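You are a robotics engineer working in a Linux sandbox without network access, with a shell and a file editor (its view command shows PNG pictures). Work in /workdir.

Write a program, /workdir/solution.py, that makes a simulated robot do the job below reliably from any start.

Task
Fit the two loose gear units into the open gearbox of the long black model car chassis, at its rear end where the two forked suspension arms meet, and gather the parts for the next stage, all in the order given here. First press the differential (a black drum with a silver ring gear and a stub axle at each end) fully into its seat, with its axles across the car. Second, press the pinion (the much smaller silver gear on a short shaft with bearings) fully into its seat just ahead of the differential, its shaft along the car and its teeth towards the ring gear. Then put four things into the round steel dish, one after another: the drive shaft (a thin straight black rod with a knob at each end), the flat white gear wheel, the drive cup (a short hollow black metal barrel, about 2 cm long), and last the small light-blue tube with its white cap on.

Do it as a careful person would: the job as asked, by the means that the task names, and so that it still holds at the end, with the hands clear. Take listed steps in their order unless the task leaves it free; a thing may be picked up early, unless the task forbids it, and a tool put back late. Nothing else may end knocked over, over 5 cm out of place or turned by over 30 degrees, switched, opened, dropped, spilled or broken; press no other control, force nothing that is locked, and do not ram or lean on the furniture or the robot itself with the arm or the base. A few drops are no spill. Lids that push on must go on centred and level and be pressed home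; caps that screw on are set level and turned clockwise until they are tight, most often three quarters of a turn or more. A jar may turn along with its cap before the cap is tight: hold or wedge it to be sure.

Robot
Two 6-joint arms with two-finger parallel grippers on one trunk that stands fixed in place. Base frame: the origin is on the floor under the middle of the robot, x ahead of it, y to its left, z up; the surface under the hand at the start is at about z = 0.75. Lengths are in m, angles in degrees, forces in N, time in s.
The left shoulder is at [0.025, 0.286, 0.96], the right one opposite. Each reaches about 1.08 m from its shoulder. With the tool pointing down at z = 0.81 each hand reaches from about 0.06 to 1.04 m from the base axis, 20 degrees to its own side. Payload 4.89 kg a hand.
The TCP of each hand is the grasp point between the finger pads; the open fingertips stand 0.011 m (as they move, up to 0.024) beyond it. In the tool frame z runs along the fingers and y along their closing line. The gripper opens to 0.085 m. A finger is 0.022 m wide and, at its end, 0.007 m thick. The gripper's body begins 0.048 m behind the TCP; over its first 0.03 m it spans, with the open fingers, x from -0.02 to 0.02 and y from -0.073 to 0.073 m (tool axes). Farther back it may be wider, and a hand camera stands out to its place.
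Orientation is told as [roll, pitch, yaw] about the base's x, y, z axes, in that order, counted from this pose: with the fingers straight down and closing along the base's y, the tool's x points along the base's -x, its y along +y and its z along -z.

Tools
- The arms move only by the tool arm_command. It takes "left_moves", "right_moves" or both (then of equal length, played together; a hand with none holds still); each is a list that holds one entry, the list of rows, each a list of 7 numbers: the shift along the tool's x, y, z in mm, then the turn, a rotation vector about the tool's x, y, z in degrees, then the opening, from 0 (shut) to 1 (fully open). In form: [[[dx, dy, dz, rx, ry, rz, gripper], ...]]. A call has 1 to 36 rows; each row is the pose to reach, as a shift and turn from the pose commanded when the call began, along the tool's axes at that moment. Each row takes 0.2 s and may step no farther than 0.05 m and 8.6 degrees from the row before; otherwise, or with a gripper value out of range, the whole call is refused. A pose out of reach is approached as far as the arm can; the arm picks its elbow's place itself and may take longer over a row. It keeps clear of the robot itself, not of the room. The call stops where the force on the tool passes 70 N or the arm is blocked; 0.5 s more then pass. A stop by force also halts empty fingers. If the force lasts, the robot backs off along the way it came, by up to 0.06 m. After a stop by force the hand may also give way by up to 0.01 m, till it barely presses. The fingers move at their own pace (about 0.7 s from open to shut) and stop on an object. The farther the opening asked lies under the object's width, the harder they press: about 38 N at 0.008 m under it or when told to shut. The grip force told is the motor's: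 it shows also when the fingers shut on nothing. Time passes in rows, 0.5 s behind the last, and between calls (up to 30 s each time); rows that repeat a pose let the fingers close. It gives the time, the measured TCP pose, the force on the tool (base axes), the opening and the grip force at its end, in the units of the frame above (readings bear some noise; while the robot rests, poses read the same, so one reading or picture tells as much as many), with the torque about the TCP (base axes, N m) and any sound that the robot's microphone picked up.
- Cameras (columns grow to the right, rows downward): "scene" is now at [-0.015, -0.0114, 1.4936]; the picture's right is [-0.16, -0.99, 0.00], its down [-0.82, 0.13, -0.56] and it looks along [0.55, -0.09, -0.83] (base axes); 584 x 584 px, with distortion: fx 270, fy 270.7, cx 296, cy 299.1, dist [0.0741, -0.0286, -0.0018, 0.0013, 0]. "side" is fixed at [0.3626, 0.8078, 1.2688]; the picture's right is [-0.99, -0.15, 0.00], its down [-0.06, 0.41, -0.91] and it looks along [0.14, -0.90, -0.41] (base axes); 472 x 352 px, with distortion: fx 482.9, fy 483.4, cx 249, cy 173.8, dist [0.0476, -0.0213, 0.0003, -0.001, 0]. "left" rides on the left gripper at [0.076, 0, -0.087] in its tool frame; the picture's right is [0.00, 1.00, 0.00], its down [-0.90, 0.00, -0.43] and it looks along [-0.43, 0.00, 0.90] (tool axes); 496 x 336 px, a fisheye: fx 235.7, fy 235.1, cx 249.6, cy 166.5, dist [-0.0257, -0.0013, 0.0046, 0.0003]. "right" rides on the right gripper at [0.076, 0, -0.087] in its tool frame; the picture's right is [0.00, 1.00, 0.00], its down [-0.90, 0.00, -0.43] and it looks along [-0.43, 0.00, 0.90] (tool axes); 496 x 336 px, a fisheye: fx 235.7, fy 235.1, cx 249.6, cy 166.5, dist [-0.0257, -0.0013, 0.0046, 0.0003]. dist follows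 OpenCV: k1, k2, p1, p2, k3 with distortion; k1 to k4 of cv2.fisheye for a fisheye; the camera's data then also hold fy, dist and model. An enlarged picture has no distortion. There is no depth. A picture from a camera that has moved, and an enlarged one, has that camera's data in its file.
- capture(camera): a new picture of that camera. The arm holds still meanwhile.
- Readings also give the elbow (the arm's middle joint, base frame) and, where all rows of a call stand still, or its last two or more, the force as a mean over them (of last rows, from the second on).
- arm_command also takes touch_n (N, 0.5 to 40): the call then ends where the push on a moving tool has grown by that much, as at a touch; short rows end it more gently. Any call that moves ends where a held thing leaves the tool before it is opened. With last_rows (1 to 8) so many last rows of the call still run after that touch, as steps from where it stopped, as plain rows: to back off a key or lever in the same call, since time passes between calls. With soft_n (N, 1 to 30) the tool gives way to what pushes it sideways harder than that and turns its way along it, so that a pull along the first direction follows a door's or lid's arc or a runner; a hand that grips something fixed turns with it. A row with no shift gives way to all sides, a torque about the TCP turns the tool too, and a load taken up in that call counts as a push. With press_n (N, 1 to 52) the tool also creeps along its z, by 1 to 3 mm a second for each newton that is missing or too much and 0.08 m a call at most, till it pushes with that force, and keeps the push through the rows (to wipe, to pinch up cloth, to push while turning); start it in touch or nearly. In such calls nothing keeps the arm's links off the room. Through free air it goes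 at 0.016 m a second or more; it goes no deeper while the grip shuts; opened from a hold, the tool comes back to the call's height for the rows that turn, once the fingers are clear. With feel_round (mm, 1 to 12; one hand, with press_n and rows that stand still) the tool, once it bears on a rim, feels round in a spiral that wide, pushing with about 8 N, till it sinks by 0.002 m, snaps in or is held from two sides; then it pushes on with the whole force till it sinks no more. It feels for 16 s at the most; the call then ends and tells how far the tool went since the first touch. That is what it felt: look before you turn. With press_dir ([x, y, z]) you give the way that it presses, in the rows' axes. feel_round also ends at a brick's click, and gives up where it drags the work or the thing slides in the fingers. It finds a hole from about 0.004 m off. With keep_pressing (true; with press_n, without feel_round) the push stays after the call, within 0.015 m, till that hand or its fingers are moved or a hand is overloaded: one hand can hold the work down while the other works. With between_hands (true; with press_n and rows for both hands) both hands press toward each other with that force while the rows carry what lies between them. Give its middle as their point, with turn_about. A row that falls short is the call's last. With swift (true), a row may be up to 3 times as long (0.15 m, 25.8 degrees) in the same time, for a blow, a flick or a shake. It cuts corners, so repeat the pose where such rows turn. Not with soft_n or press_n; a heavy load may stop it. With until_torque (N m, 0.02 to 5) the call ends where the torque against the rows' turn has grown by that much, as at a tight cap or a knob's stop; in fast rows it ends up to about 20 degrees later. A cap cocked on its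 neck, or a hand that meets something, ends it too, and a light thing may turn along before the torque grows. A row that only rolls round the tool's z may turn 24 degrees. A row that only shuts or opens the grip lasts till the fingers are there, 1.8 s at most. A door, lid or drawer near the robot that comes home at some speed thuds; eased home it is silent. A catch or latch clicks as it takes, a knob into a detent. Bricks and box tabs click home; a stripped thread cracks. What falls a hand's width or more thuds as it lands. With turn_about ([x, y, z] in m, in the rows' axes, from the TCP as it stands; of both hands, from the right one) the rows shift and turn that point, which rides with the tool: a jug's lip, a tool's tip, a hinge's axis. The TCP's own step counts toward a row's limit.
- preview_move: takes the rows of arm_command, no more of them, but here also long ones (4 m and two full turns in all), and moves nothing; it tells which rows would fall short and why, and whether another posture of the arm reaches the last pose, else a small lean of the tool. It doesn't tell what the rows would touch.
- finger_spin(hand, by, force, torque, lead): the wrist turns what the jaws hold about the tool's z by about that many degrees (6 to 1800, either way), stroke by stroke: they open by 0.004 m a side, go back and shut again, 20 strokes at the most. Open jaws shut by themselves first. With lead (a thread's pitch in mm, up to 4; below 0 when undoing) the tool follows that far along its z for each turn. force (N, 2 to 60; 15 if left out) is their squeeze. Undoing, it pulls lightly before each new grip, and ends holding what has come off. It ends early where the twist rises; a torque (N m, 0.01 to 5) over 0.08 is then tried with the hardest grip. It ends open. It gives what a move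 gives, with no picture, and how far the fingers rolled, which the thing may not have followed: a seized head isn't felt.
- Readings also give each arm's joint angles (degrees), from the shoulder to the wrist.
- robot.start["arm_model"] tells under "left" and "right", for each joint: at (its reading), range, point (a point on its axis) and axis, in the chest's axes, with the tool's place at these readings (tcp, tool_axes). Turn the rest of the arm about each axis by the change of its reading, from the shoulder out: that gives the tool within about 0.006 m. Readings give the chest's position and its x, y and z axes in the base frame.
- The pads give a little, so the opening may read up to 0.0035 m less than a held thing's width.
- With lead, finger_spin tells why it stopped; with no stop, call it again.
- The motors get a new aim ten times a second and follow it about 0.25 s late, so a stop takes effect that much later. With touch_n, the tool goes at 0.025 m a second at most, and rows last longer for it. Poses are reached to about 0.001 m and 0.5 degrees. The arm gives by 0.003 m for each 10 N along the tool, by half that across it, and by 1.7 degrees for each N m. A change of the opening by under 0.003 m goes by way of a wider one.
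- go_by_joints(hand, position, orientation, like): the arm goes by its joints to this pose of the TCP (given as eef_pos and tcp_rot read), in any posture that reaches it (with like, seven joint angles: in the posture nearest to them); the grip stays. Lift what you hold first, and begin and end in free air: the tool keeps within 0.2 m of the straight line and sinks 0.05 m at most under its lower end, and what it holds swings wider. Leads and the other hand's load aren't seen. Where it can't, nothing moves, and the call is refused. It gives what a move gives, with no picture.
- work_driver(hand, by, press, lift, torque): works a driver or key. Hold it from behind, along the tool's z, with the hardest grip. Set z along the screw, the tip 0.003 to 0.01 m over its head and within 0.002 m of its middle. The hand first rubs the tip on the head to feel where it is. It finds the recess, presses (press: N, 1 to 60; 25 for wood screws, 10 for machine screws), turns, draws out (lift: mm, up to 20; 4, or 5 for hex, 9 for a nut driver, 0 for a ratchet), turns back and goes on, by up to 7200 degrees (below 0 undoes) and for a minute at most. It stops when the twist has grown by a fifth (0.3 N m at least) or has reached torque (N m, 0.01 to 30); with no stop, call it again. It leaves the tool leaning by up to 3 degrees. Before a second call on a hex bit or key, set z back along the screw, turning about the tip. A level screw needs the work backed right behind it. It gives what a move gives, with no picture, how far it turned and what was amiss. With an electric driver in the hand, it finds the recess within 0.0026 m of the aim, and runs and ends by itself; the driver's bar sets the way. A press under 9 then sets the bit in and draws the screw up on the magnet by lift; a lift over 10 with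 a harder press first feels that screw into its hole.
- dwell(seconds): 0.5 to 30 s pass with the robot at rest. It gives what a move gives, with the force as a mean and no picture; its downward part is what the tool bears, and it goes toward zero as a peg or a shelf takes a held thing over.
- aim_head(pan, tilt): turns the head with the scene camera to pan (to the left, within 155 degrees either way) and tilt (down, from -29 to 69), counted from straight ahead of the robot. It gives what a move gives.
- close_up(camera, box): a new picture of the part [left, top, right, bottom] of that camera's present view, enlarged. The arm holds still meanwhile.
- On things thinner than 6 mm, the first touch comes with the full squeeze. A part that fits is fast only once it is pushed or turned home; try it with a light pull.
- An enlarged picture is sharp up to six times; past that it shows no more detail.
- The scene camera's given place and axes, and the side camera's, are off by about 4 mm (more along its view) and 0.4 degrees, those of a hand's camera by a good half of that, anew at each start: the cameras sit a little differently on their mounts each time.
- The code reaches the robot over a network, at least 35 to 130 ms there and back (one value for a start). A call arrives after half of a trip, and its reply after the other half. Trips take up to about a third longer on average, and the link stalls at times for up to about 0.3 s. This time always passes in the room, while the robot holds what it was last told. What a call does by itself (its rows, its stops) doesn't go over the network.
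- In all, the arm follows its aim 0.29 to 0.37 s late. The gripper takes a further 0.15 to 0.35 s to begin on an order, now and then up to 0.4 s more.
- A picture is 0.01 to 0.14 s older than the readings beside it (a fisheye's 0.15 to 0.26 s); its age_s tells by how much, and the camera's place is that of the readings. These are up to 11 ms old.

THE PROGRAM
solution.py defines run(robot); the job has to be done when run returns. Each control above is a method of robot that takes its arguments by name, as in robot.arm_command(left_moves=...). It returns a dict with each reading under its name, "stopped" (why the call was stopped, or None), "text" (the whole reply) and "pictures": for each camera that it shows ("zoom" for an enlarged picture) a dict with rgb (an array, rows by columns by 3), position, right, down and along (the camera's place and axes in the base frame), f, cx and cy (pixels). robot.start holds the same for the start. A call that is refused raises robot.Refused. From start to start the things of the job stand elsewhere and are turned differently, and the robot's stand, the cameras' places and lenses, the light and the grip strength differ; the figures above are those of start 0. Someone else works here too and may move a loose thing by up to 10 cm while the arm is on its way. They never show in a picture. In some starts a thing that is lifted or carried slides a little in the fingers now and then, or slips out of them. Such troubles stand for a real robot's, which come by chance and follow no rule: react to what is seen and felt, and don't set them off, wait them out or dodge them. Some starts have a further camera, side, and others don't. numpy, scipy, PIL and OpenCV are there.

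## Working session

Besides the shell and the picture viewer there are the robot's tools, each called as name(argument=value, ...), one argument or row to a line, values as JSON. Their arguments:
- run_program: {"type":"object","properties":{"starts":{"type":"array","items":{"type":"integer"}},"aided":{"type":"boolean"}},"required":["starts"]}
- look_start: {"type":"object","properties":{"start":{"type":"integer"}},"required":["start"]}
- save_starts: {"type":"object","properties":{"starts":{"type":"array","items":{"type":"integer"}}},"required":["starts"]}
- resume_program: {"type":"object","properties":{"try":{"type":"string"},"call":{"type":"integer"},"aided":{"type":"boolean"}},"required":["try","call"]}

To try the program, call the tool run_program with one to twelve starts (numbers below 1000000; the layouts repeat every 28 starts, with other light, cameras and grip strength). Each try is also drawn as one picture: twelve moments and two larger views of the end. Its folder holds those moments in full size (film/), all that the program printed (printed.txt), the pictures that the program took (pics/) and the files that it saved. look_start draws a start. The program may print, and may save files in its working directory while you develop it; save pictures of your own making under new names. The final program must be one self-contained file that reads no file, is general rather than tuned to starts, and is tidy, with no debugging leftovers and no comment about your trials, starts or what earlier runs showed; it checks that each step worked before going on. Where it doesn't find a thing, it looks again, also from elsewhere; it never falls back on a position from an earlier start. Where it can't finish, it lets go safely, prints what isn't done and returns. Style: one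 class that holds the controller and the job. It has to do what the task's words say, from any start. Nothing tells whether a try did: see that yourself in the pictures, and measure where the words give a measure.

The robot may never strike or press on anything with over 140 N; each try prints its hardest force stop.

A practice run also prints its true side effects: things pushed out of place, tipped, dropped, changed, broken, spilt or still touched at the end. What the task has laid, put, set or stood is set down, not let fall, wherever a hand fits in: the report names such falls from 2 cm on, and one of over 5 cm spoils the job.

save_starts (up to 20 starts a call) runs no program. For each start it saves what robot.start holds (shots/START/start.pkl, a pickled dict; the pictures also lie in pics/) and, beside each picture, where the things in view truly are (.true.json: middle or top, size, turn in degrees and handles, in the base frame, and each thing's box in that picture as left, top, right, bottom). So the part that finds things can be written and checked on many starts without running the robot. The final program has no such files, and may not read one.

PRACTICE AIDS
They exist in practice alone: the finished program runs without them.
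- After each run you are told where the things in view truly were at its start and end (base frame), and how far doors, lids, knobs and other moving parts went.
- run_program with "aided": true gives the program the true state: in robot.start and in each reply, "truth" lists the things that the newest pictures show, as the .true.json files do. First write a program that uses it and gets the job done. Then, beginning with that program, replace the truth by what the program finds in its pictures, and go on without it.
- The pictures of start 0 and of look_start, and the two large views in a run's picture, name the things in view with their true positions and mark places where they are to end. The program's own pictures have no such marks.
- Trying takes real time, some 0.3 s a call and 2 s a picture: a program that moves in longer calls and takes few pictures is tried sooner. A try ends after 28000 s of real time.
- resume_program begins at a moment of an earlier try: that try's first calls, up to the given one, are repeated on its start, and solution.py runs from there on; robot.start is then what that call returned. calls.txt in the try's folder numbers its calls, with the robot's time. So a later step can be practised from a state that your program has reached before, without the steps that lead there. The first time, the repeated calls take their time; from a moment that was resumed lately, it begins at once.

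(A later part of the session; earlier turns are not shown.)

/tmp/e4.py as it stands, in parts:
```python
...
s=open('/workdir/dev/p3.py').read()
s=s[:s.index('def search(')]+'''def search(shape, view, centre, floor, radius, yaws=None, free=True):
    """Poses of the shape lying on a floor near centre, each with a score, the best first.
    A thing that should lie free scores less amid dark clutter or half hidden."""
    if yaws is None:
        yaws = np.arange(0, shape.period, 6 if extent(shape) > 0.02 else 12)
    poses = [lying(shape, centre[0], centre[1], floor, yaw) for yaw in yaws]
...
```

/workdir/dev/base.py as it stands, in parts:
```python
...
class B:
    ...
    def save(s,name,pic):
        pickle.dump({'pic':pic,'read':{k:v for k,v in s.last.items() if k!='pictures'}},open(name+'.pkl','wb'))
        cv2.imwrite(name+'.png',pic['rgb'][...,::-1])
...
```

resume_program(
  try="067_start560",
  call=253,
  aided=true,
)

```text
start 560: the program ran to its end; ended at 649 s after 87 calls; force stops 0; side effects: none; picture: runs/068_start560/film.png
truly, at the start (base frame, m): model car chassis middle [0.893, -0.221, 0.766], turned -179.0 degrees; drive shaft middle [0.475, -0.185, 0.753], turned -40.0 degrees; steel parts dish middle [0.486, -0.037, 0.76], turned 52.0 degrees; spur gear middle [0.379, -0.231, 0.752], turned 68.0 degrees; drive cup middle [0.804, 0.082, 0.756], turned 47.0 degrees; thread lock tube middle [0.729, 0.188, 0.756], turned 39.0 degrees; small screwdriver middle [0.635, 0.264, 0.758], turned 7.0 degrees; 3 mm silver hex key middle [0.612, 0.309, 0.751], turned -10.0 degrees; hub carrier middle [0.568, -0.514, 0.766], turned -70.0 degrees; white cap middle [0.71, 0.211, 0.758], turned 39.0 degrees; hub carrier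 middle [0.567, -0.561, 0.766], turned -120.0 degrees; art brush middle [0.665, 0.38, 0.755], turned 2.0 degrees; model rear wing middle [0.74, -0.45, 0.781], turned -6.0 degrees; pinion shaft middle [0.6, 0.001, 0.756], turned to -0.0 degrees (shut 0.0, open 360.0); pinion in its bearings middle [0.6, 0.0, 0.756], turned -180.0 degrees; art brush middle [0.65, 0.408, 0.755], turned -1.0 degrees
truly, at the end (base frame, m): model car chassis middle [0.892, -0.221, 0.766], turned -179.0 degrees; drive shaft middle [0.487, -0.046, 0.758], turned 0.0 degrees; steel parts dish middle [0.486, -0.037, 0.76], turned 52.0 degrees; spur gear middle [0.485, -0.015, 0.756], turned 147.0 degrees; drive cup middle [0.486, -0.061, 0.76], turned 0.0 degrees; thread lock tube middle [0.484, -0.036, 0.76], turned -93.0 degrees; grub screw middle [0.488, -0.057, 0.764], turned to 0.0 degrees (shut 0.0, open 400.0); white cap middle [0.514, -0.038, 0.761], turned -93.0 degrees; steel washer middle [0.473, -0.06, 0.755], turned 92.0 degrees; steel washer middle [0.458, -0.043, 0.754], turned 52.0 degrees; 2 mm black hex key middle [0.7, 0.025, 0.751], turned -102.0 degrees; instruction sheet middle [0.385, 0.65, 0.75], its own corners [[0.273, 0.713, 0.75], [0.288, 0.565, 0.75], [0.497, 0.587, 0.75], [0.482, 0.735, 0.75]], 100% lying open; parts scale tare button middle [0.579, 0.495, 0.769], slid to -0.0 (shut 0.0, open 0.002); gearbox cover middle [0.738, -0.232, 0.761], turned 176.0 degrees; small screwdriver middle [0.635, 0.264, 0.758], turned 7.0 degrees; parts scale middle [0.665, 0.55, 0.759], turned -90.0 degrees
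truly, parts that move: pinion shaft turns from 0 (shut) to 360 (open) degrees: -0 at the start, -0 to 10.9 on the way, 8.2 at the end; parts scale tare button slides from 0 (shut) to 2 (open) mm: -0 at the start, -0 to -0 on the way, -0 at the end; crown gear turns from 0 (shut) to 360 (open) degrees: -0 at the start, -0 to 4.5 on the way, 3.6 at the end; shock absorber rod slides from 0 (shut) to 11 (open) mm: -0 at the start, -0 to -0 on the way, -0 at the end; tester switch slides from 0 (shut) to 10 (open) mm: 0 at the start, 0 to 0 on the way, 0 at the end; tester knob turns from 0 (shut) to 135 (open) degrees: 45 at the start, 45 to 45 on the way, 45 at the end; right suspension arm turns from 0 (shut) to 22 (open) degrees: -0 at the start, -0 to -0 on the way, -0 at the end; left suspension arm turns from 0 (shut) to 22 (open) degrees: -0 at the start, -0 to -0 on the way, -0 at the end
INSPECT right | differential [ 0.6 -0.3  0.4] tilt0 | pinion [-0.3 -0.4  0.4] tilt0 | re-press differential: silent | re-press pinion: silent | pinion at 3mm: -0.3N, then press: snap | differential at 3mm: 2.6N, then press: silent
```

resume_program(
  try="067_start561",
  call=234,
  aided=true,
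)

```text
start 561: the program ran to its end; ended at 635 s after 94 calls; force stops 0; side effects: none; picture: runs/069_start561/film.png
truly, at the start (base frame, m): model car chassis middle [0.893, -0.221, 0.766], turned -179.0 degrees; drive shaft middle [0.472, -0.268, 0.753], turned -33.0 degrees; steel parts dish middle [0.376, -0.036, 0.76], turned 151.0 degrees; spur gear middle [0.331, -0.192, 0.752], turned 63.0 degrees; drive cup middle [0.804, 0.082, 0.756], turned 47.0 degrees; thread lock tube middle [0.729, 0.188, 0.756], turned 39.0 degrees; small screwdriver middle [0.635, 0.264, 0.758], turned 7.0 degrees; 3 mm silver hex key middle [0.612, 0.309, 0.751], turned -10.0 degrees; white cap middle [0.71, 0.211, 0.758], turned 39.0 degrees; art brush middle [0.665, 0.38, 0.755], turned 2.0 degrees; art brush middle [0.65, 0.408, 0.755], turned -1.0 degrees; grease pot lid middle [0.8, 0.42, 0.779], turned -80.0 degrees; hub carrier middle [0.568, -0.514, 0.766], turned -70.0 degrees; grease pot middle [0.8, 0.42, 0.765], turned -80.0 degrees; parts scale tare button middle [0.579, 0.495, 0.769], slid to -0.0 (shut 0.0, open 0.002); model rear wing middle [0.74, -0.45, 0.781], turned -6.0 degrees
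truly, at the end (base frame, m): model car chassis middle [0.893, -0.221, 0.766], turned -179.0 degrees; drive shaft middle [0.376, -0.044, 0.758], turned 0.0 degrees; steel parts dish middle [0.376, -0.036, 0.76], turned 151.0 degrees; spur gear middle [0.376, -0.013, 0.756], turned 133.0 degrees; drive cup middle [0.375, -0.06, 0.76], turned 0.0 degrees; thread lock tube middle [0.374, -0.033, 0.76], turned -89.0 degrees; grub screw middle [0.377, -0.056, 0.764], turned to 0.0 degrees (shut 0.0, open 400.0); white cap middle [0.404, -0.032, 0.762], turned -89.0 degrees; steel washer middle [0.4, -0.046, 0.754], turned -169.0 degrees; steel washer middle [0.387, -0.062, 0.755], turned 151.0 degrees; instruction sheet middle [0.385, 0.65, 0.75], its own corners [[0.273, 0.713, 0.75], [0.288, 0.565, 0.75], [0.497, 0.587, 0.75], [0.482, 0.735, 0.75]], 100% lying open; parts scale tare button middle [0.579, 0.495, 0.769], slid to -0.0 (shut 0.0, open 0.002); 2 mm black hex key middle [0.7, 0.025, 0.751], turned -102.0 degrees; parts scale middle [0.665, 0.55, 0.759], turned -90.0 degrees; art brush middle [0.65, 0.408, 0.755], turned -1.0 degrees; small screwdriver middle [0.635, 0.264, 0.758], turned 7.0 degrees
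truly, parts that move: parts scale tare button slides from 0 (shut) to 2 (open) mm: -0 at the start, -0 to -0 on the way, -0 at the end; tester switch slides from 0 (shut) to 10 (open) mm: 0 at the start, 0 to 0 on the way, 0 at the end; tester knob turns from 0 (shut) to 135 (open) degrees: 45 at the start, 45 to 45 on the way, 45 at the end; shock absorber rod slides from 0 (shut) to 11 (open) mm: -0 at the start, -0 to -0 on the way, -0 at the end; right suspension arm turns from 0 (shut) to 22 (open) degrees: -0 at the start, -0 to -0 on the way, -0 at the end; left suspension arm turns from 0 (shut) to 22 (open) degrees: -0 at the start, -0 to -0 on the way, -0 at the end; crown gear turns from 0 (shut) to 360 (open) degrees: -0 at the start, -19.2 to 1.4 on the way, -19.2 at the end; pinion shaft turns from 0 (shut) to 360 (open) degrees: -0 at the start, -58.2 to 5.3 on the way, -58.2 at the end
INSPECT right | differential [ 0.8 -0.2  0.5] tilt0 | pinion [-0.2  0.3  0.5] tilt0 | re-press differential: silent | re-press pinion: silent | pinion at 3mm: 0.3N, then press: snap | differential at 3mm: 3.0N, then press: silent
```

resume_program(
  try="067_start562",
  call=209,
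  aided=true,
)

```text
start 562: the program ran to its end; ended at 590 s after 87 calls; force stops 0; side effects: none; picture: runs/070_start562/film.png
truly, at the start (base frame, m): model car chassis middle [0.843, -0.171, 0.766], turned -179.0 degrees; drive shaft middle [0.42, -0.168, 0.753], turned -69.0 degrees; steel parts dish middle [0.405, 0.006, 0.76], turned -167.0 degrees; spur gear middle [0.37, -0.245, 0.752], turned -170.0 degrees; drive cup middle [0.754, 0.132, 0.756], turned 47.0 degrees; thread lock tube middle [0.679, 0.238, 0.756], turned 39.0 degrees; white cap middle [0.66, 0.261, 0.758], turned 39.0 degrees; gearbox cover middle [0.688, -0.182, 0.761], turned 176.0 degrees; crown gear middle [0.567, -0.05, 0.765], turned to -0.0 degrees (shut 0.0, open 360.0); differential middle [0.564, -0.05, 0.764], turned 180.0 degrees; 2 mm black hex key middle [0.65, 0.075, 0.751], turned -102.0 degrees; small screwdriver middle [0.585, 0.314, 0.758], turned 7.0 degrees; pinion shaft middle [0.55, 0.051, 0.756], turned to -0.0 degrees (shut 0.0, open 360.0); pinion in its bearings middle [0.55, 0.05, 0.756], turned 180.0 degrees; 3 mm silver hex key middle [0.562, 0.359, 0.751], turned -10.0 degrees; model rear wing middle [0.69, -0.4, 0.781], turned -6.0 degrees
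truly, at the end (base frame, m): model car chassis middle [0.843, -0.171, 0.766], turned -179.0 degrees; drive shaft middle [0.403, -0.003, 0.758], turned 0.0 degrees; steel parts dish middle [0.405, 0.006, 0.76], turned -167.0 degrees; spur gear middle [0.404, 0.029, 0.756], turned -85.0 degrees; drive cup middle [0.403, -0.019, 0.76], turned 0.0 degrees; thread lock tube middle [0.402, 0.007, 0.76], turned -90.0 degrees; grub screw middle [0.405, -0.015, 0.764], turned to 0.0 degrees (shut 0.0, open 400.0); white cap middle [0.432, 0.008, 0.762], turned -90.0 degrees; steel washer middle [0.43, 0.015, 0.755], turned -127.0 degrees; steel washer middle [0.431, -0.007, 0.754], turned -167.0 degrees; parts scale tare button middle [0.529, 0.545, 0.769], slid to -0.0 (shut 0.0, open 0.002); 2 mm black hex key middle [0.65, 0.075, 0.751], turned -102.0 degrees; instruction sheet middle [0.335, 0.7, 0.75], its own corners [[0.223, 0.763, 0.75], [0.238, 0.615, 0.75], [0.447, 0.637, 0.75], [0.432, 0.784, 0.75]], 100% lying open; parts scale middle [0.615, 0.6, 0.759], turned -90.0 degrees; art brush middle [0.6, 0.458, 0.755], turned -1.0 degrees; art brush middle [0.615, 0.43, 0.755], turned 2.0 degrees
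truly, parts that move: crown gear turns from 0 (shut) to 360 (open) degrees: -0 at the start, -1 to 4.6 on the way, 4 at the end; pinion shaft turns from 0 (shut) to 360 (open) degrees: -0 at the start, -6.7 to 12.7 on the way, 10.8 at the end; parts scale tare button slides from 0 (shut) to 2 (open) mm: -0 at the start, -0 to -0 on the way, -0 at the end; shock absorber rod slides from 0 (shut) to 11 (open) mm: -0 at the start, -0 to -0 on the way, -0 at the end; tester switch slides from 0 (shut) to 10 (open) mm: 0 at the start, 0 to 0 on the way, 0 at the end; tester knob turns from 0 (shut) to 135 (open) degrees: 45 at the start, 45 to 45 on the way, 45 at the end; right suspension arm turns from 0 (shut) to 22 (open) degrees: -0 at the start, -0 to -0 on the way, -0 at the end; left suspension arm turns from 0 (shut) to 22 (open) degrees: -0 at the start, -0 to -0 on the way, -0 at the end
INSPECT left | differential [0.8 0.1 0.4] tilt0 | pinion [0.1 0.3 0.4] tilt0 | re-press differential: silent | re-press pinion: silent | pinion at 3mm: 0.1N, then press: snap | differential at 3mm: 3.6N, then press: silent
```

resume_program(
  try="067_start563",
  call=214,
  aided=true,
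)

```text
start 563: the program ran to its end; ended at 619 s after 85 calls; force stops 0; side effects: none; picture: runs/071_start563/film.png
truly, at the start (base frame, m): model car chassis middle [0.893, -0.221, 0.766], turned -179.0 degrees; drive shaft middle [0.518, -0.308, 0.753], turned 30.0 degrees; steel parts dish middle [0.437, -0.084, 0.76], turned 89.0 degrees; spur gear middle [0.344, -0.269, 0.752], turned -37.0 degrees; drive cup middle [0.804, 0.082, 0.756], turned 47.0 degrees; thread lock tube middle [0.729, 0.188, 0.756], turned 39.0 degrees; small screwdriver middle [0.635, 0.264, 0.758], turned 7.0 degrees; pinion shaft middle [0.6, 0.001, 0.756], turned to -0.0 degrees (shut 0.0, open 360.0); hub carrier middle [0.568, -0.514, 0.766], turned -70.0 degrees; model rear wing middle [0.74, -0.45, 0.781], turned -6.0 degrees; white cap middle [0.71, 0.211, 0.758], turned 39.0 degrees; 3 mm silver hex key middle [0.612, 0.309, 0.751], turned -10.0 degrees; 2 mm black hex key middle [0.7, 0.025, 0.751], turned -102.0 degrees; hub carrier middle [0.567, -0.562, 0.766], turned -120.0 degrees; tester switch middle [0.64, -0.59, 0.78], slid to 0.0 (shut 0.0, open 0.01); tester knob middle [0.67, -0.595, 0.782], turned to 45.0 degrees (shut 0.0, open 135.0)
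truly, at the end (base frame, m): model car chassis middle [0.894, -0.221, 0.766], turned -180.0 degrees; drive shaft middle [0.437, -0.092, 0.757], turned 0.0 degrees; steel parts dish middle [0.437, -0.084, 0.76], turned 89.0 degrees; spur gear middle [0.437, -0.061, 0.756], turned 49.0 degrees; drive cup middle [0.435, -0.114, 0.761], turned 9.0 degrees; thread lock tube middle [0.435, -0.083, 0.76], turned -92.0 degrees; grub screw middle [0.437, -0.109, 0.765], turned to 0.0 degrees (shut 0.0, open 400.0); white cap middle [0.465, -0.083, 0.762], turned -92.0 degrees; steel washer middle [0.419, -0.106, 0.755], turned 89.0 degrees; steel washer middle [0.44, -0.12, 0.755], turned 128.0 degrees; instruction sheet middle [0.385, 0.65, 0.75], its own corners [[0.273, 0.713, 0.75], [0.288, 0.565, 0.75], [0.497, 0.587, 0.75], [0.482, 0.734, 0.75]], 100% lying open; parts scale tare button middle [0.579, 0.495, 0.769], slid to -0.0 (shut 0.0, open 0.002); 2 mm black hex key middle [0.7, 0.025, 0.751], turned -102.0 degrees; parts scale middle [0.665, 0.55, 0.759], turned -90.0 degrees; gearbox cover middle [0.738, -0.232, 0.761], turned 176.0 degrees; art brush middle [0.65, 0.408, 0.755], turned -1.0 degrees
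truly, parts that move: pinion shaft turns from 0 (shut) to 360 (open) degrees: -0 at the start, -1.9 to 16.3 on the way, 16.3 at the end; tester switch slides from 0 (shut) to 10 (open) mm: 0 at the start, 0 to 0 on the way, 0 at the end; tester knob turns from 0 (shut) to 135 (open) degrees: 45 at the start, 45 to 45 on the way, 45 at the end; parts scale tare button slides from 0 (shut) to 2 (open) mm: -0 at the start, -0 to -0 on the way, -0 at the end; shock absorber rod slides from 0 (shut) to 11 (open) mm: -0 at the start, -0 to -0 on the way, -0 at the end; right suspension arm turns from 0 (shut) to 22 (open) degrees: -0 at the start, -0 to -0 on the way, -0 at the end; left suspension arm turns from 0 (shut) to 22 (open) degrees: -0 at the start, -0 to -0 on the way, -0 at the end; crown gear turns from 0 (shut) to 360 (open) degrees: -0 at the start, -0 to 7.3 on the way, 7.3 at the end
INSPECT right | differential [ 0.4 -0.1  0.6] tilt0 | pinion [-0.1  0.7  0.6] tilt0 | re-press differential: silent | re-press pinion: silent | pinion at 3mm: -0.1N, then press: snap | differential at 3mm: -0.2N, then press: silent
```

resume_program(
  try="067_start568",
  call=215,
  aided=true,
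)

```text
start 568: the program ran to its end; ended at 576 s after 87 calls; force stops 0; side effects: none; picture: runs/072_start568/film.png
truly, at the start (base frame, m): model car chassis middle [0.843, -0.271, 0.766], turned -179.0 degrees; drive shaft middle [0.419, -0.193, 0.753], turned 128.0 degrees; steel parts dish middle [0.451, -0.01, 0.76], turned -23.0 degrees; spur gear middle [0.261, -0.242, 0.752], turned -12.0 degrees; drive cup middle [0.754, 0.032, 0.756], turned 47.0 degrees; thread lock tube middle [0.679, 0.138, 0.756], turned 39.0 degrees; small screwdriver middle [0.585, 0.214, 0.758], turned 7.0 degrees; white cap middle [0.66, 0.161, 0.758], turned 39.0 degrees; 3 mm silver hex key middle [0.562, 0.259, 0.751], turned -10.0 degrees; cocktail stick middle [0.723, 0.142, 0.751], turned -18.0 degrees; art brush middle [0.615, 0.33, 0.755], turned 2.0 degrees; model rear wing middle [0.69, -0.5, 0.781], turned -6.0 degrees; art brush middle [0.6, 0.358, 0.755], turned -1.0 degrees; 2 mm black hex key middle [0.65, -0.025, 0.751], turned -102.0 degrees; cocktail stick middle [0.785, 0.175, 0.751], turned -59.0 degrees; steel washer middle [0.438, 0.015, 0.755], turned -23.0 degrees
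truly, at the end (base frame, m): model car chassis middle [0.842, -0.271, 0.766], turned -179.0 degrees; drive shaft middle [0.45, -0.019, 0.757], turned -180.0 degrees; steel parts dish middle [0.451, -0.01, 0.76], turned -23.0 degrees; spur gear middle [0.451, 0.014, 0.757], turned 66.0 degrees; drive cup middle [0.45, -0.036, 0.76], turned 0.0 degrees; thread lock tube middle [0.449, -0.008, 0.76], turned -91.0 degrees; grub screw middle [0.453, -0.031, 0.764], turned to 0.0 degrees (shut 0.0, open 400.0); white cap middle [0.479, -0.008, 0.761], turned -91.0 degrees; steel washer middle [0.426, -0.002, 0.755], turned 17.0 degrees; steel washer middle [0.438, 0.015, 0.755], turned -23.0 degrees; 2 mm black hex key middle [0.65, -0.025, 0.751], turned -102.0 degrees; small screwdriver middle [0.585, 0.214, 0.758], turned 7.0 degrees; instruction sheet middle [0.335, 0.6, 0.75], its own corners [[0.223, 0.663, 0.75], [0.238, 0.515, 0.75], [0.447, 0.537, 0.75], [0.432, 0.685, 0.75]], 100% lying open; parts scale tare button middle [0.529, 0.445, 0.769], slid to -0.0 (shut 0.0, open 0.002); 3 mm silver hex key middle [0.562, 0.259, 0.751], turned -10.0 degrees; parts scale middle [0.615, 0.5, 0.759], turned -90.0 degrees
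truly, parts that move: parts scale tare button slides from 0 (shut) to 2 (open) mm: -0 at the start, -0 to -0 on the way, -0 at the end; tester knob turns from 0 (shut) to 135 (open) degrees: 45 at the start, 45 to 45 on the way, 45 at the end; shock absorber rod slides from 0 (shut) to 11 (open) mm: -0 at the start, -0 to -0 on the way, -0 at the end; left suspension arm turns from 0 (shut) to 22 (open) degrees: -0 at the start, -0 to -0 on the way, -0 at the end; right suspension arm turns from 0 (shut) to 22 (open) degrees: -0 at the start, -0 to -0 on the way, -0 at the end; crown gear turns from 0 (shut) to 360 (open) degrees: -0 at the start, -0.3 to 17 on the way, 16.8 at the end; pinion shaft turns from 0 (shut) to 360 (open) degrees: -0 at the start, -0 to 38.2 on the way, 37.5 at the end; tester switch slides from 0 (shut) to 10 (open) mm: 0 at the start, 0 to 0 on the way, 0 at the end
INSPECT right | differential [ 1.2 -0.4 -0.1] tilt0 | pinion [-0.4 -0.1 -0.1] tilt0 | re-press differential: silent | re-press pinion: silent | pinion at 3mm: 0.2N, then press: snap | differential at 3mm: 3.5N, then press: silent
```

resume_program(
  try="067_start574",
  call=292,
  aided=true,
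)

```text
start 574: the program ran to its end; ended at 732 s after 87 calls; force stops 0; side effects: none; picture: runs/073_start574/film.png
truly, at the start (base frame, m): model car chassis middle [0.893, -0.221, 0.766], turned -179.0 degrees; drive shaft middle [0.423, -0.25, 0.753], turned 35.0 degrees; steel parts dish middle [0.396, -0.037, 0.76], turned -2.0 degrees; spur gear middle [0.346, -0.26, 0.752], turned 179.0 degrees; drive cup middle [0.804, 0.082, 0.756], turned 47.0 degrees; thread lock tube middle [0.729, 0.188, 0.756], turned 39.0 degrees; gearbox cover middle [0.738, -0.232, 0.761], turned 176.0 degrees; small screwdriver middle [0.635, 0.264, 0.758], turned 7.0 degrees; model rear wing middle [0.74, -0.45, 0.781], turned -6.0 degrees; wheel nut middle [0.565, -0.515, 0.78], turned -70.0 degrees; pinion shaft middle [0.6, 0.001, 0.756], turned to -0.0 degrees (shut 0.0, open 360.0); pinion in its bearings middle [0.6, 0.0, 0.756], turned 180.0 degrees; hub carrier middle [0.568, -0.514, 0.766], turned -70.0 degrees; crown gear middle [0.617, -0.1, 0.765], turned to -0.0 degrees (shut 0.0, open 360.0); differential middle [0.614, -0.1, 0.764], turned 180.0 degrees; white cap middle [0.71, 0.211, 0.758], turned 39.0 degrees
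truly, at the end (base frame, m): model car chassis middle [0.893, -0.221, 0.766], turned -179.0 degrees; drive shaft middle [0.396, -0.048, 0.757], turned 0.0 degrees; steel parts dish middle [0.396, -0.037, 0.76], turned -2.0 degrees; spur gear middle [0.396, -0.012, 0.756], turned -93.0 degrees; drive cup middle [0.398, -0.061, 0.76], turned 0.0 degrees; thread lock tube middle [0.395, -0.035, 0.76], turned -91.0 degrees; grub screw middle [0.401, -0.056, 0.764], turned to 0.0 degrees (shut 0.0, open 400.0); white cap middle [0.424, -0.035, 0.762], turned -91.0 degrees; steel washer middle [0.375, -0.018, 0.755], turned -2.0 degrees; instruction sheet middle [0.385, 0.65, 0.75], its own corners [[0.273, 0.713, 0.75], [0.288, 0.565, 0.75], [0.497, 0.587, 0.75], [0.482, 0.734, 0.75]], 100% lying open; parts scale tare button middle [0.579, 0.495, 0.769], slid to -0.0 (shut 0.0, open 0.002); 2 mm black hex key middle [0.7, 0.025, 0.751], turned -102.0 degrees; parts scale middle [0.665, 0.55, 0.759], turned -90.0 degrees; small screwdriver middle [0.635, 0.264, 0.758], turned 7.0 degrees; art brush middle [0.65, 0.408, 0.755], turned -1.0 degrees; art brush middle [0.665, 0.38, 0.755], turned 2.0 degrees
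truly, parts that move: pinion shaft turns from 0 (shut) to 360 (open) degrees: -0 at the start, -11.4 to 15.3 on the way, 15.3 at the end; crown gear turns from 0 (shut) to 360 (open) degrees: -0 at the start, -0 to 11.9 on the way, 11.9 at the end; parts scale tare button slides from 0 (shut) to 2 (open) mm: -0 at the start, -0 to -0 on the way, -0 at the end; shock absorber rod slides from 0 (shut) to 11 (open) mm: -0 at the start, -0 to -0 on the way, -0 at the end; tester switch slides from 0 (shut) to 10 (open) mm: 0 at the start, 0 to 0 on the way, 0 at the end; right suspension arm turns from 0 (shut) to 22 (open) degrees: -0 at the start, -0 to -0 on the way, -0 at the end; left suspension arm turns from 0 (shut) to 22 (open) degrees: -0 at the start, -0 to -0 on the way, -0 at the end; tester knob turns from 0 (shut) to 135 (open) degrees: 45 at the start, 45 to 45 on the way, 45 at the end
INSPECT right | differential [0.7 0.  0.3] tilt0 | pinion [0.  0.4 0.3] tilt0 | re-press differential: silent | re-press pinion: silent | pinion at 3mm: 0.4N, then press: snap | differential at 3mm: 2.3N, then press: silent
```

resume_program(
  try="067_start575",
  call=222,
  aided=true,
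)

```text
start 575: the program ran to its end; ended at 602 s after 87 calls; force stops 0; side effects: none; picture: runs/074_start575/film.png
truly, at the start (base frame, m): model car chassis middle [0.843, -0.221, 0.766], turned -179.0 degrees; drive shaft middle [0.404, -0.205, 0.753], turned -171.0 degrees; steel parts dish middle [0.417, -0.04, 0.76], turned -68.0 degrees; spur gear middle [0.293, -0.27, 0.752], turned -162.0 degrees; drive cup middle [0.754, 0.082, 0.756], turned 47.0 degrees; thread lock tube middle [0.679, 0.188, 0.756], turned 39.0 degrees; model rear wing middle [0.69, -0.45, 0.781], turned -6.0 degrees; pinion shaft middle [0.55, 0.001, 0.756], turned to -0.0 degrees (shut 0.0, open 360.0); pinion in its bearings middle [0.55, 0.0, 0.756], turned 180.0 degrees; gearbox cover middle [0.688, -0.232, 0.761], turned 176.0 degrees; 2 mm black hex key middle [0.65, 0.025, 0.751], turned -102.0 degrees; small screwdriver middle [0.585, 0.264, 0.758], turned 7.0 degrees; white cap middle [0.66, 0.211, 0.758], turned 39.0 degrees; hub carrier middle [0.518, -0.514, 0.766], turned -70.0 degrees; steel washer middle [0.425, -0.013, 0.755], turned -68.0 degrees; steel washer middle [0.404, -0.017, 0.755], turned -28.0 degrees
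truly, at the end (base frame, m): model car chassis middle [0.844, -0.222, 0.766], turned -179.0 degrees; drive shaft middle [0.416, -0.049, 0.757], turned -180.0 degrees; steel parts dish middle [0.417, -0.04, 0.76], turned -68.0 degrees; spur gear middle [0.417, -0.016, 0.758], turned -76.0 degrees; drive cup middle [0.417, -0.064, 0.76], turned 0.0 degrees; thread lock tube middle [0.417, -0.039, 0.76], turned -92.0 degrees; grub screw middle [0.42, -0.059, 0.764], turned to 0.0 degrees (shut 0.0, open 400.0); white cap middle [0.447, -0.039, 0.762], turned -92.0 degrees; steel washer middle [0.405, -0.017, 0.755], turned -28.0 degrees; steel washer middle [0.425, -0.013, 0.755], turned -68.0 degrees; 2 mm black hex key middle [0.65, 0.025, 0.751], turned -102.0 degrees; parts scale tare button middle [0.529, 0.495, 0.769], slid to -0.0 (shut 0.0, open 0.002); instruction sheet middle [0.335, 0.65, 0.75], its own corners [[0.223, 0.713, 0.75], [0.238, 0.565, 0.75], [0.447, 0.587, 0.75], [0.432, 0.734, 0.75]], 100% lying open; parts scale middle [0.615, 0.55, 0.759], turned -90.0 degrees; gearbox cover middle [0.688, -0.232, 0.761], turned 176.0 degrees; small screwdriver middle [0.585, 0.264, 0.758], turned 7.0 degrees
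truly, parts that move: pinion shaft turns from 0 (shut) to 360 (open) degrees: -0 at the start, -0 to 41.3 on the way, 31.8 at the end; parts scale tare button slides from 0 (shut) to 2 (open) mm: -0 at the start, -0 to -0 on the way, -0 at the end; crown gear turns from 0 (shut) to 360 (open) degrees: -0 at the start, -0.1 to 14.7 on the way, 11.5 at the end; shock absorber rod slides from 0 (shut) to 11 (open) mm: -0 at the start, -0 to -0 on the way, -0 at the end; tester switch slides from 0 (shut) to 10 (open) mm: 0 at the start, 0 to 0 on the way, 0 at the end; tester knob turns from 0 (shut) to 135 (open) degrees: 45 at the start, 45 to 45 on the way, 45 at the end; right suspension arm turns from 0 (shut) to 22 (open) degrees: -0 at the start, -0 to -0 on the way, -0 at the end; left suspension arm turns from 0 (shut) to 22 (open) degrees: -0 at the start, -0 to -0 on the way, -0 at the end
INSPECT right | differential [ 1.1 -0.3  0.4] tilt0 | pinion [-0.2  0.   0.4] tilt0 | re-press differential: silent | re-press pinion: silent | pinion at 3mm: 0.3N, then press: snap | differential at 3mm: 3.1N, then press: silent
```

resume_program(
  try="067_start576",
  call=209,
  aided=true,
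)

```text
start 576: the program ran to its end; ended at 585 s after 87 calls; force stops 0; side effects: none; picture: runs/075_start576/film.png
truly, at the start (base frame, m): model car chassis middle [0.893, -0.221, 0.766], turned -179.0 degrees; drive shaft middle [0.472, -0.312, 0.753], turned 38.0 degrees; steel parts dish middle [0.375, -0.063, 0.76], turned 147.0 degrees; spur gear middle [0.34, -0.243, 0.752], turned -162.0 degrees; drive cup middle [0.804, 0.082, 0.756], turned 47.0 degrees; thread lock tube middle [0.729, 0.188, 0.756], turned 39.0 degrees; white cap middle [0.71, 0.211, 0.758], turned 39.0 degrees; small screwdriver middle [0.635, 0.264, 0.758], turned 7.0 degrees; 3 mm silver hex key middle [0.612, 0.309, 0.751], turned -10.0 degrees; art brush middle [0.665, 0.38, 0.755], turned 2.0 degrees; art brush middle [0.65, 0.408, 0.755], turned -1.0 degrees; hub carrier middle [0.568, -0.514, 0.766], turned -70.0 degrees; grease pot lid middle [0.8, 0.42, 0.779], turned -80.0 degrees; model rear wing middle [0.74, -0.45, 0.781], turned -6.0 degrees; grease pot middle [0.8, 0.42, 0.765], turned -80.0 degrees; hub carrier middle [0.567, -0.562, 0.766], turned -120.0 degrees
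truly, at the end (base frame, m): model car chassis middle [0.892, -0.22, 0.766], turned -179.0 degrees; drive shaft middle [0.376, -0.072, 0.757], turned 0.0 degrees; steel parts dish middle [0.375, -0.063, 0.76], turned 147.0 degrees; spur gear middle [0.375, -0.04, 0.756], turned -81.0 degrees; drive cup middle [0.374, -0.091, 0.76], turned -1.0 degrees; thread lock tube middle [0.374, -0.061, 0.761], turned -95.0 degrees; grub screw middle [0.377, -0.086, 0.764], turned to 0.0 degrees (shut 0.0, open 400.0); white cap middle [0.404, -0.064, 0.761], turned -95.0 degrees; steel washer middle [0.396, -0.075, 0.755], turned -167.0 degrees; steel washer middle [0.384, -0.091, 0.755], turned 147.0 degrees; instruction sheet middle [0.385, 0.65, 0.75], its own corners [[0.273, 0.713, 0.75], [0.288, 0.565, 0.75], [0.497, 0.587, 0.75], [0.482, 0.734, 0.75]], 100% lying open; parts scale tare button middle [0.579, 0.495, 0.769], slid to -0.0 (shut 0.0, open 0.002); parts scale middle [0.665, 0.55, 0.759], turned -90.0 degrees; 2 mm black hex key middle [0.7, 0.025, 0.751], turned -102.0 degrees; art brush middle [0.65, 0.408, 0.755], turned -1.0 degrees; art brush middle [0.665, 0.38, 0.755], turned 2.0 degrees
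truly, parts that move: parts scale tare button slides from 0 (shut) to 2 (open) mm: -0 at the start, -0 to -0 on the way, -0 at the end; tester switch slides from 0 (shut) to 10 (open) mm: 0 at the start, 0 to 0 on the way, 0 at the end; tester knob turns from 0 (shut) to 135 (open) degrees: 45 at the start, 45 to 45 on the way, 45 at the end; shock absorber rod slides from 0 (shut) to 11 (open) mm: -0 at the start, -0 to -0 on the way, -0 at the end; right suspension arm turns from 0 (shut) to 22 (open) degrees: -0 at the start, -0 to -0 on the way, -0 at the end; left suspension arm turns from 0 (shut) to 22 (open) degrees: -0 at the start, -0 to -0 on the way, -0 at the end; crown gear turns from 0 (shut) to 360 (open) degrees: -0 at the start, -0 to 6.6 on the way, 6.6 at the end; pinion shaft turns from 0 (shut) to 360 (open) degrees: -0 at the start, -0 to 11.7 on the way, 11.7 at the end
INSPECT right | differential [ 1.1 -0.   0.2] tilt0 | pinion [-0.  -0.   0.2] tilt0 | re-press differential: silent | re-press pinion: silent | pinion at 3mm: 0.3N, then press: snap | differential at 3mm: 2.8N, then press: silent
```

resume_program(
  try="067_start578",
  call=217,
  aided=true,
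)

```text
start 578: the program ran to its end; ended at 603 s after 96 calls; force stops 0; side effects: none; picture: runs/076_start578/film.png
truly, at the start (base frame, m): model car chassis middle [0.843, -0.221, 0.766], turned -179.0 degrees; drive shaft middle [0.4, -0.274, 0.753], turned -147.0 degrees; steel parts dish middle [0.414, 0.028, 0.76], turned -79.0 degrees; spur gear middle [0.325, -0.186, 0.752], turned -167.0 degrees; drive cup middle [0.754, 0.082, 0.756], turned 47.0 degrees; thread lock tube middle [0.679, 0.188, 0.756], turned 39.0 degrees; model rear wing middle [0.69, -0.45, 0.781], turned -6.0 degrees; small screwdriver middle [0.585, 0.264, 0.758], turned 7.0 degrees; pinion shaft middle [0.55, 0.001, 0.756], turned to -0.0 degrees (shut 0.0, open 360.0); pinion in its bearings middle [0.55, 0.0, 0.756], turned 180.0 degrees; white cap middle [0.66, 0.211, 0.758], turned 39.0 degrees; steel washer middle [0.427, 0.053, 0.755], turned -79.0 degrees; 2 mm black hex key middle [0.65, 0.025, 0.751], turned -102.0 degrees; steel washer middle [0.406, 0.053, 0.755], turned -39.0 degrees; gearbox cover middle [0.688, -0.232, 0.761], turned 176.0 degrees; wheel nut middle [0.515, -0.515, 0.78], turned -70.0 degrees
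truly, at the end (base frame, m): model car chassis middle [0.843, -0.221, 0.766], turned -179.0 degrees; drive shaft middle [0.414, 0.019, 0.757], turned -180.0 degrees; steel parts dish middle [0.414, 0.028, 0.76], turned -79.0 degrees; spur gear middle [0.412, 0.052, 0.758], turned -95.0 degrees; drive cup middle [0.414, 0.002, 0.76], turned -1.0 degrees; thread lock tube middle [0.412, 0.031, 0.76], turned -96.0 degrees; grub screw middle [0.416, 0.006, 0.764], turned to 0.0 degrees (shut 0.0, open 400.0); white cap middle [0.442, 0.029, 0.762], turned -96.0 degrees; steel washer middle [0.406, 0.053, 0.755], turned -39.0 degrees; steel washer middle [0.427, 0.053, 0.755], turned -79.0 degrees; 2 mm black hex key middle [0.65, 0.025, 0.751], turned -102.0 degrees; parts scale tare button middle [0.529, 0.495, 0.769], slid to -0.0 (shut 0.0, open 0.002); instruction sheet middle [0.335, 0.65, 0.75], its own corners [[0.223, 0.713, 0.75], [0.238, 0.565, 0.75], [0.447, 0.587, 0.75], [0.432, 0.734, 0.75]], 100% lying open; small screwdriver middle [0.585, 0.264, 0.758], turned 7.0 degrees; parts scale middle [0.615, 0.55, 0.759], turned -90.0 degrees; 3 mm silver hex key middle [0.562, 0.309, 0.751], turned -10.0 degrees
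truly, parts that move: pinion shaft turns from 0 (shut) to 360 (open) degrees: -0 at the start, -7 to 2.9 on the way, 2.2 at the end; parts scale tare button slides from 0 (shut) to 2 (open) mm: -0 at the start, -0 to -0 on the way, -0 at the end; tester switch slides from 0 (shut) to 10 (open) mm: 0 at the start, 0 to 0 on the way, 0 at the end; shock absorber rod slides from 0 (shut) to 11 (open) mm: -0 at the start, -0 to -0 on the way, -0 at the end; right suspension arm turns from 0 (shut) to 22 (open) degrees: -0 at the start, -0 to -0 on the way, -0 at the end; left suspension arm turns from 0 (shut) to 22 (open) degrees: -0 at the start, -0 to -0 on the way, -0 at the end; crown gear turns from 0 (shut) to 360 (open) degrees: -0 at the start, -0 to 7.7 on the way, 7.4 at the end; grub screw turns from 0 (shut) to 400 (open) degrees: 0 at the start, 0 to 0 on the way, 0 at the end
INSPECT right | differential [0.8 0.3 0.2] tilt0 | pinion [0.3 0.2 0.2] tilt0 | re-press differential: silent | re-press pinion: silent | pinion at 3mm: -0.0N, then press: snap | differential at 3mm: 3.0N, then press: silent
```

resume_program(
  try="067_start580",
  call=208,
  aided=true,
)

```text
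start 580: the program ran to its end; ended at 578 s after 85 calls; force stops 0; side effects: none; picture: runs/077_start580/film.png
truly, at the start (base frame, m): model car chassis middle [0.843, -0.221, 0.766], turned -179.0 degrees; drive shaft middle [0.451, -0.288, 0.753], turned -48.0 degrees; steel parts dish middle [0.44, -0.064, 0.76], turned -42.0 degrees; spur gear middle [0.399, -0.231, 0.752], turned -136.0 degrees; drive cup middle [0.754, 0.082, 0.756], turned 47.0 degrees; thread lock tube middle [0.679, 0.188, 0.756], turned 39.0 degrees; model rear wing middle [0.69, -0.45, 0.781], turned -6.0 degrees; gearbox cover middle [0.688, -0.232, 0.761], turned 176.0 degrees; wheel nut middle [0.515, -0.515, 0.78], turned -70.0 degrees; hub carrier middle [0.518, -0.514, 0.766], turned -70.0 degrees; small screwdriver middle [0.585, 0.264, 0.758], turned 7.0 degrees; wheel nut middle [0.515, -0.56, 0.78], turned -120.0 degrees; nine volt battery middle [0.669, -0.579, 0.778], turned -90.0 degrees; crown gear middle [0.567, -0.1, 0.765], turned to -0.0 degrees (shut 0.0, open 360.0); white cap middle [0.66, 0.211, 0.758], turned 39.0 degrees; differential middle [0.564, -0.1, 0.764], turned 180.0 degrees
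truly, at the end (base frame, m): model car chassis middle [0.842, -0.221, 0.766], turned -179.0 degrees; drive shaft middle [0.44, -0.074, 0.757], turned 0.0 degrees; steel parts dish middle [0.44, -0.066, 0.76], turned -42.0 degrees; spur gear middle [0.44, -0.044, 0.757], turned -55.0 degrees; drive cup middle [0.44, -0.091, 0.76], turned 0.0 degrees; thread lock tube middle [0.438, -0.066, 0.761], turned -92.0 degrees; grub screw middle [0.442, -0.086, 0.764], turned to 0.0 degrees (shut 0.0, open 400.0); white cap middle [0.468, -0.066, 0.762], turned -92.0 degrees; steel washer middle [0.419, -0.049, 0.755], turned -2.0 degrees; steel washer middle [0.436, -0.037, 0.755], turned -42.0 degrees; 2 mm black hex key middle [0.65, 0.025, 0.751], turned -102.0 degrees; parts scale tare button middle [0.529, 0.495, 0.769], slid to -0.0 (shut 0.0, open 0.002); instruction sheet middle [0.335, 0.65, 0.75], its own corners [[0.223, 0.713, 0.75], [0.238, 0.565, 0.75], [0.447, 0.587, 0.75], [0.432, 0.734, 0.75]], 100% lying open; gearbox cover middle [0.688, -0.232, 0.761], turned 176.0 degrees; parts scale middle [0.615, 0.55, 0.759], turned -90.0 degrees; art brush middle [0.6, 0.408, 0.755], turned -1.0 degrees
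truly, parts that move: crown gear turns from 0 (shut) to 360 (open) degrees: -0 at the start, -3.3 to 0.2 on the way, -0.2 at the end; parts scale tare button slides from 0 (shut) to 2 (open) mm: -0 at the start, -0 to -0 on the way, -0 at the end; shock absorber rod slides from 0 (shut) to 11 (open) mm: -0 at the start, -0 to -0 on the way, -0 at the end; tester switch slides from 0 (shut) to 10 (open) mm: 0 at the start, 0 to 0 on the way, 0 at the end; right suspension arm turns from 0 (shut) to 22 (open) degrees: -0 at the start, -0 to -0 on the way, -0 at the end; left suspension arm turns from 0 (shut) to 22 (open) degrees: -0 at the start, -0 to -0 on the way, -0 at the end; pinion shaft turns from 0 (shut) to 360 (open) degrees: -0 at the start, -2.5 to 2.8 on the way, 1.7 at the end; tester knob turns from 0 (shut) to 135 (open) degrees: 45 at the start, 45 to 45 on the way, 45 at the end
INSPECT right | differential [0.9 0.3 0.7] tilt0 | pinion [0.3 0.2 0.7] tilt0 | re-press differential: silent | re-press pinion: silent | pinion at 3mm: -0.5N, then press: snap | differential at 3mm: 3.2N, then press: silent
```

resume_program(
  try="067_start582",
  call=211,
  aided=true,
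)

```text
start 582: the program ran to its end; ended at 637 s after 87 calls; force stops 0; side effects: none; picture: runs/078_start582/film.png
truly, at the start (base frame, m): model car chassis middle [0.943, -0.171, 0.766], turned -179.0 degrees; drive shaft middle [0.47, -0.136, 0.753], turned -34.0 degrees; steel parts dish middle [0.525, -0.004, 0.76], turned -160.0 degrees; spur gear middle [0.45, -0.262, 0.752], turned 117.0 degrees; drive cup middle [0.854, 0.132, 0.756], turned 47.0 degrees; thread lock tube middle [0.779, 0.238, 0.756], turned 39.0 degrees; model rear wing middle [0.79, -0.4, 0.781], turned -6.0 degrees; small screwdriver middle [0.685, 0.314, 0.758], turned 7.0 degrees; 3 mm silver hex key middle [0.662, 0.359, 0.751], turned -10.0 degrees; white cap middle [0.76, 0.261, 0.758], turned 39.0 degrees; gearbox cover middle [0.788, -0.182, 0.761], turned 176.0 degrees; hub carrier middle [0.618, -0.464, 0.766], turned -70.0 degrees; wheel nut middle [0.615, -0.51, 0.78], turned -120.0 degrees; nine volt battery middle [0.769, -0.529, 0.778], turned -90.0 degrees; tester switch middle [0.69, -0.54, 0.78], slid to 0.0 (shut 0.0, open 0.01); tester knob middle [0.72, -0.545, 0.782], turned to 45.0 degrees (shut 0.0, open 135.0)
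truly, at the end (base frame, m): model car chassis middle [0.941, -0.171, 0.766], turned -180.0 degrees; drive shaft middle [0.526, -0.013, 0.758], turned 0.0 degrees; steel parts dish middle [0.525, -0.004, 0.76], turned -160.0 degrees; spur gear middle [0.524, 0.018, 0.756], turned -155.0 degrees; drive cup middle [0.525, -0.033, 0.76], turned 0.0 degrees; thread lock tube middle [0.523, -0.003, 0.76], turned -93.0 degrees; grub screw middle [0.528, -0.029, 0.764], turned to 0.0 degrees (shut 0.0, open 400.0); white cap middle [0.553, -0.004, 0.762], turned -93.0 degrees; steel washer middle [0.55, 0.008, 0.755], turned -120.0 degrees; steel washer middle [0.553, -0.014, 0.755], turned -160.0 degrees; 2 mm black hex key middle [0.75, 0.075, 0.751], turned -102.0 degrees; instruction sheet middle [0.435, 0.7, 0.75], its own corners [[0.323, 0.763, 0.75], [0.338, 0.615, 0.75], [0.547, 0.637, 0.75], [0.532, 0.784, 0.75]], 100% lying open; parts scale tare button middle [0.629, 0.545, 0.769], slid to -0.0 (shut 0.0, open 0.002); gearbox cover middle [0.788, -0.182, 0.761], turned 176.0 degrees; small screwdriver middle [0.685, 0.314, 0.758], turned 7.0 degrees; right suspension arm middle [0.892, 0.019, 0.779], turned to -0.0 degrees (shut 0.0, open 22.0)
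truly, parts that move: tester switch slides from 0 (shut) to 10 (open) mm: 0 at the start, 0 to 0 on the way, 0 at the end; tester knob turns from 0 (shut) to 135 (open) degrees: 45 at the start, 45 to 45 on the way, 45 at the end; parts scale tare button slides from 0 (shut) to 2 (open) mm: -0 at the start, -0 to -0 on the way, -0 at the end; shock absorber rod slides from 0 (shut) to 11 (open) mm: -0 at the start, -0 to -0 on the way, -0 at the end; right suspension arm turns from 0 (shut) to 22 (open) degrees: -0 at the start, -0 to -0 on the way, -0 at the end; left suspension arm turns from 0 (shut) to 22 (open) degrees: -0 at the start, -0 to -0 on the way, -0 at the end; crown gear turns from 0 (shut) to 360 (open) degrees: -0 at the start, -2.2 to 0.6 on the way, 0.4 at the end; pinion shaft turns from 0 (shut) to 360 (open) degrees: -0 at the start, -1.7 to 3.6 on the way, 2.9 at the end
INSPECT left | differential [ 1.1 -0.1  0.6] tilt0 | pinion [-0.   0.   0.6] tilt0 | re-press differential: silent | re-press pinion: silent | pinion at 3mm: 0.3N, then press: snap | differential at 3mm: 0.3N, then press: silent
```

resume_program(
  try="067_start586",
  call=215,
  aided=true,
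)

```text
start 586: the program ran to its end; ended at 585 s after 86 calls; force stops 0; side effects: none; picture: runs/079_start586/film.png
truly, at the start (base frame, m): model car chassis middle [0.877, -0.193, 0.766], turned 176.0 degrees; drive shaft middle [0.45, -0.093, 0.753], turned 38.0 degrees; steel parts dish middle [0.392, 0.071, 0.76], turned 148.0 degrees; spur gear middle [0.334, -0.147, 0.752], turned -157.0 degrees; drive cup middle [0.754, 0.132, 0.756], turned 47.0 degrees; thread lock tube middle [0.679, 0.238, 0.756], turned 39.0 degrees; white cap middle [0.66, 0.261, 0.758], turned 39.0 degrees; gearbox cover middle [0.688, -0.182, 0.761], turned 176.0 degrees; cocktail stick middle [0.723, 0.242, 0.751], turned -18.0 degrees; small screwdriver middle [0.585, 0.314, 0.758], turned 7.0 degrees; cocktail stick middle [0.785, 0.275, 0.751], turned -59.0 degrees; model rear wing middle [0.69, -0.4, 0.781], turned -6.0 degrees; cocktail stick middle [0.8, 0.28, 0.751], turned -50.0 degrees; 3 mm silver hex key middle [0.562, 0.359, 0.751], turned -10.0 degrees; art brush middle [0.615, 0.43, 0.755], turned 2.0 degrees; grease pot lid middle [0.75, 0.47, 0.779], turned -80.0 degrees
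truly, at the end (base frame, m): model car chassis middle [0.877, -0.193, 0.766], turned 177.0 degrees; drive shaft middle [0.393, 0.061, 0.758], turned 0.0 degrees; steel parts dish middle [0.392, 0.071, 0.76], turned 148.0 degrees; spur gear middle [0.392, 0.094, 0.756], turned -92.0 degrees; drive cup middle [0.391, 0.044, 0.76], turned -1.0 degrees; thread lock tube middle [0.391, 0.073, 0.76], turned -91.0 degrees; grub screw middle [0.394, 0.049, 0.764], turned to 0.0 degrees (shut 0.0, open 400.0); white cap middle [0.421, 0.073, 0.762], turned -91.0 degrees; steel washer middle [0.415, 0.06, 0.755], turned -172.0 degrees; steel washer middle [0.401, 0.044, 0.755], turned 148.0 degrees; parts scale tare button middle [0.529, 0.545, 0.769], slid to -0.0 (shut 0.0, open 0.002); 2 mm black hex key middle [0.65, 0.075, 0.751], turned -102.0 degrees; instruction sheet middle [0.335, 0.7, 0.75], its own corners [[0.223, 0.763, 0.75], [0.238, 0.615, 0.75], [0.447, 0.637, 0.75], [0.432, 0.784, 0.75]], 100% lying open; small screwdriver middle [0.585, 0.314, 0.758], turned 7.0 degrees; parts scale middle [0.615, 0.6, 0.759], turned -90.0 degrees; art brush middle [0.6, 0.458, 0.755], turned -1.0 degrees
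truly, parts that move: parts scale tare button slides from 0 (shut) to 2 (open) mm: -0 at the start, -0 to -0 on the way, -0 at the end; crown gear turns from 0 (shut) to 360 (open) degrees: -0 at the start, -0.9 to 6.7 on the way, 2.9 at the end; shock absorber rod slides from 0 (shut) to 11 (open) mm: -0 at the start, -0 to -0 on the way, -0 at the end; tester switch slides from 0 (shut) to 10 (open) mm: 0 at the start, 0 to 0 on the way, 0 at the end; right suspension arm turns from 0 (shut) to 22 (open) degrees: -0 at the start, -0 to -0 on the way, -0 at the end; left suspension arm turns from 0 (shut) to 22 (open) degrees: -0 at the start, -0 to -0 on the way, -0 at the end; pinion shaft turns from 0 (shut) to 360 (open) degrees: -0 at the start, -0 to 22.8 on the way, 11.4 at the end; tester knob turns from 0 (shut) to 135 (open) degrees: 45 at the start, 45 to 45 on the way, 45 at the end
INSPECT right | differential [ 1.6  0.1 -0. ] tilt0 | pinion [-0.  -0.5 -0. ] tilt0 | re-press differential: silent | re-press pinion: silent | pinion at 3mm: 0.6N, then press: snap | differential at 3mm: 2.3N, then press: silent
```

```bash
cd /workdir && cp final_067.py solution.py && md5sum solution.py runs/067_start560/solution.py && python - <<'E'
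import glob,numpy as np
from PIL import Image, ImageDraw
ds=[d for d in sorted(glob.glob('runs/0[67]*')) if int(d[5:8])>67]
rows=[]
for kind in ('gearbox','dish'):
    ims=[]
    for d in ds:
        a=np.array(Image.open(d+'/insp_%s.png'%kind).convert('RGB').resize((250,250)))
        if kind=='gearbox': a=(255*(a/255.)**0.6).astype(np.uint8)
        im=Image.fromarray(a); ImageDraw.Draw(im).text((3,3),d[-3:],fill=(255,0,0)); ims.append(np.array(im))
    rows+=[np.hstack(ims[:6]),np.hstack(ims[6:12])]
Image.fromarray(np.vstack(rows)).save('v_end67.png')
E
```

```text
6dd7111e75baef7eb5872de2f2c285b2  solution.py
6dd7111e75baef7eb5872de2f2c285b2  runs/067_start560/solution.py
```

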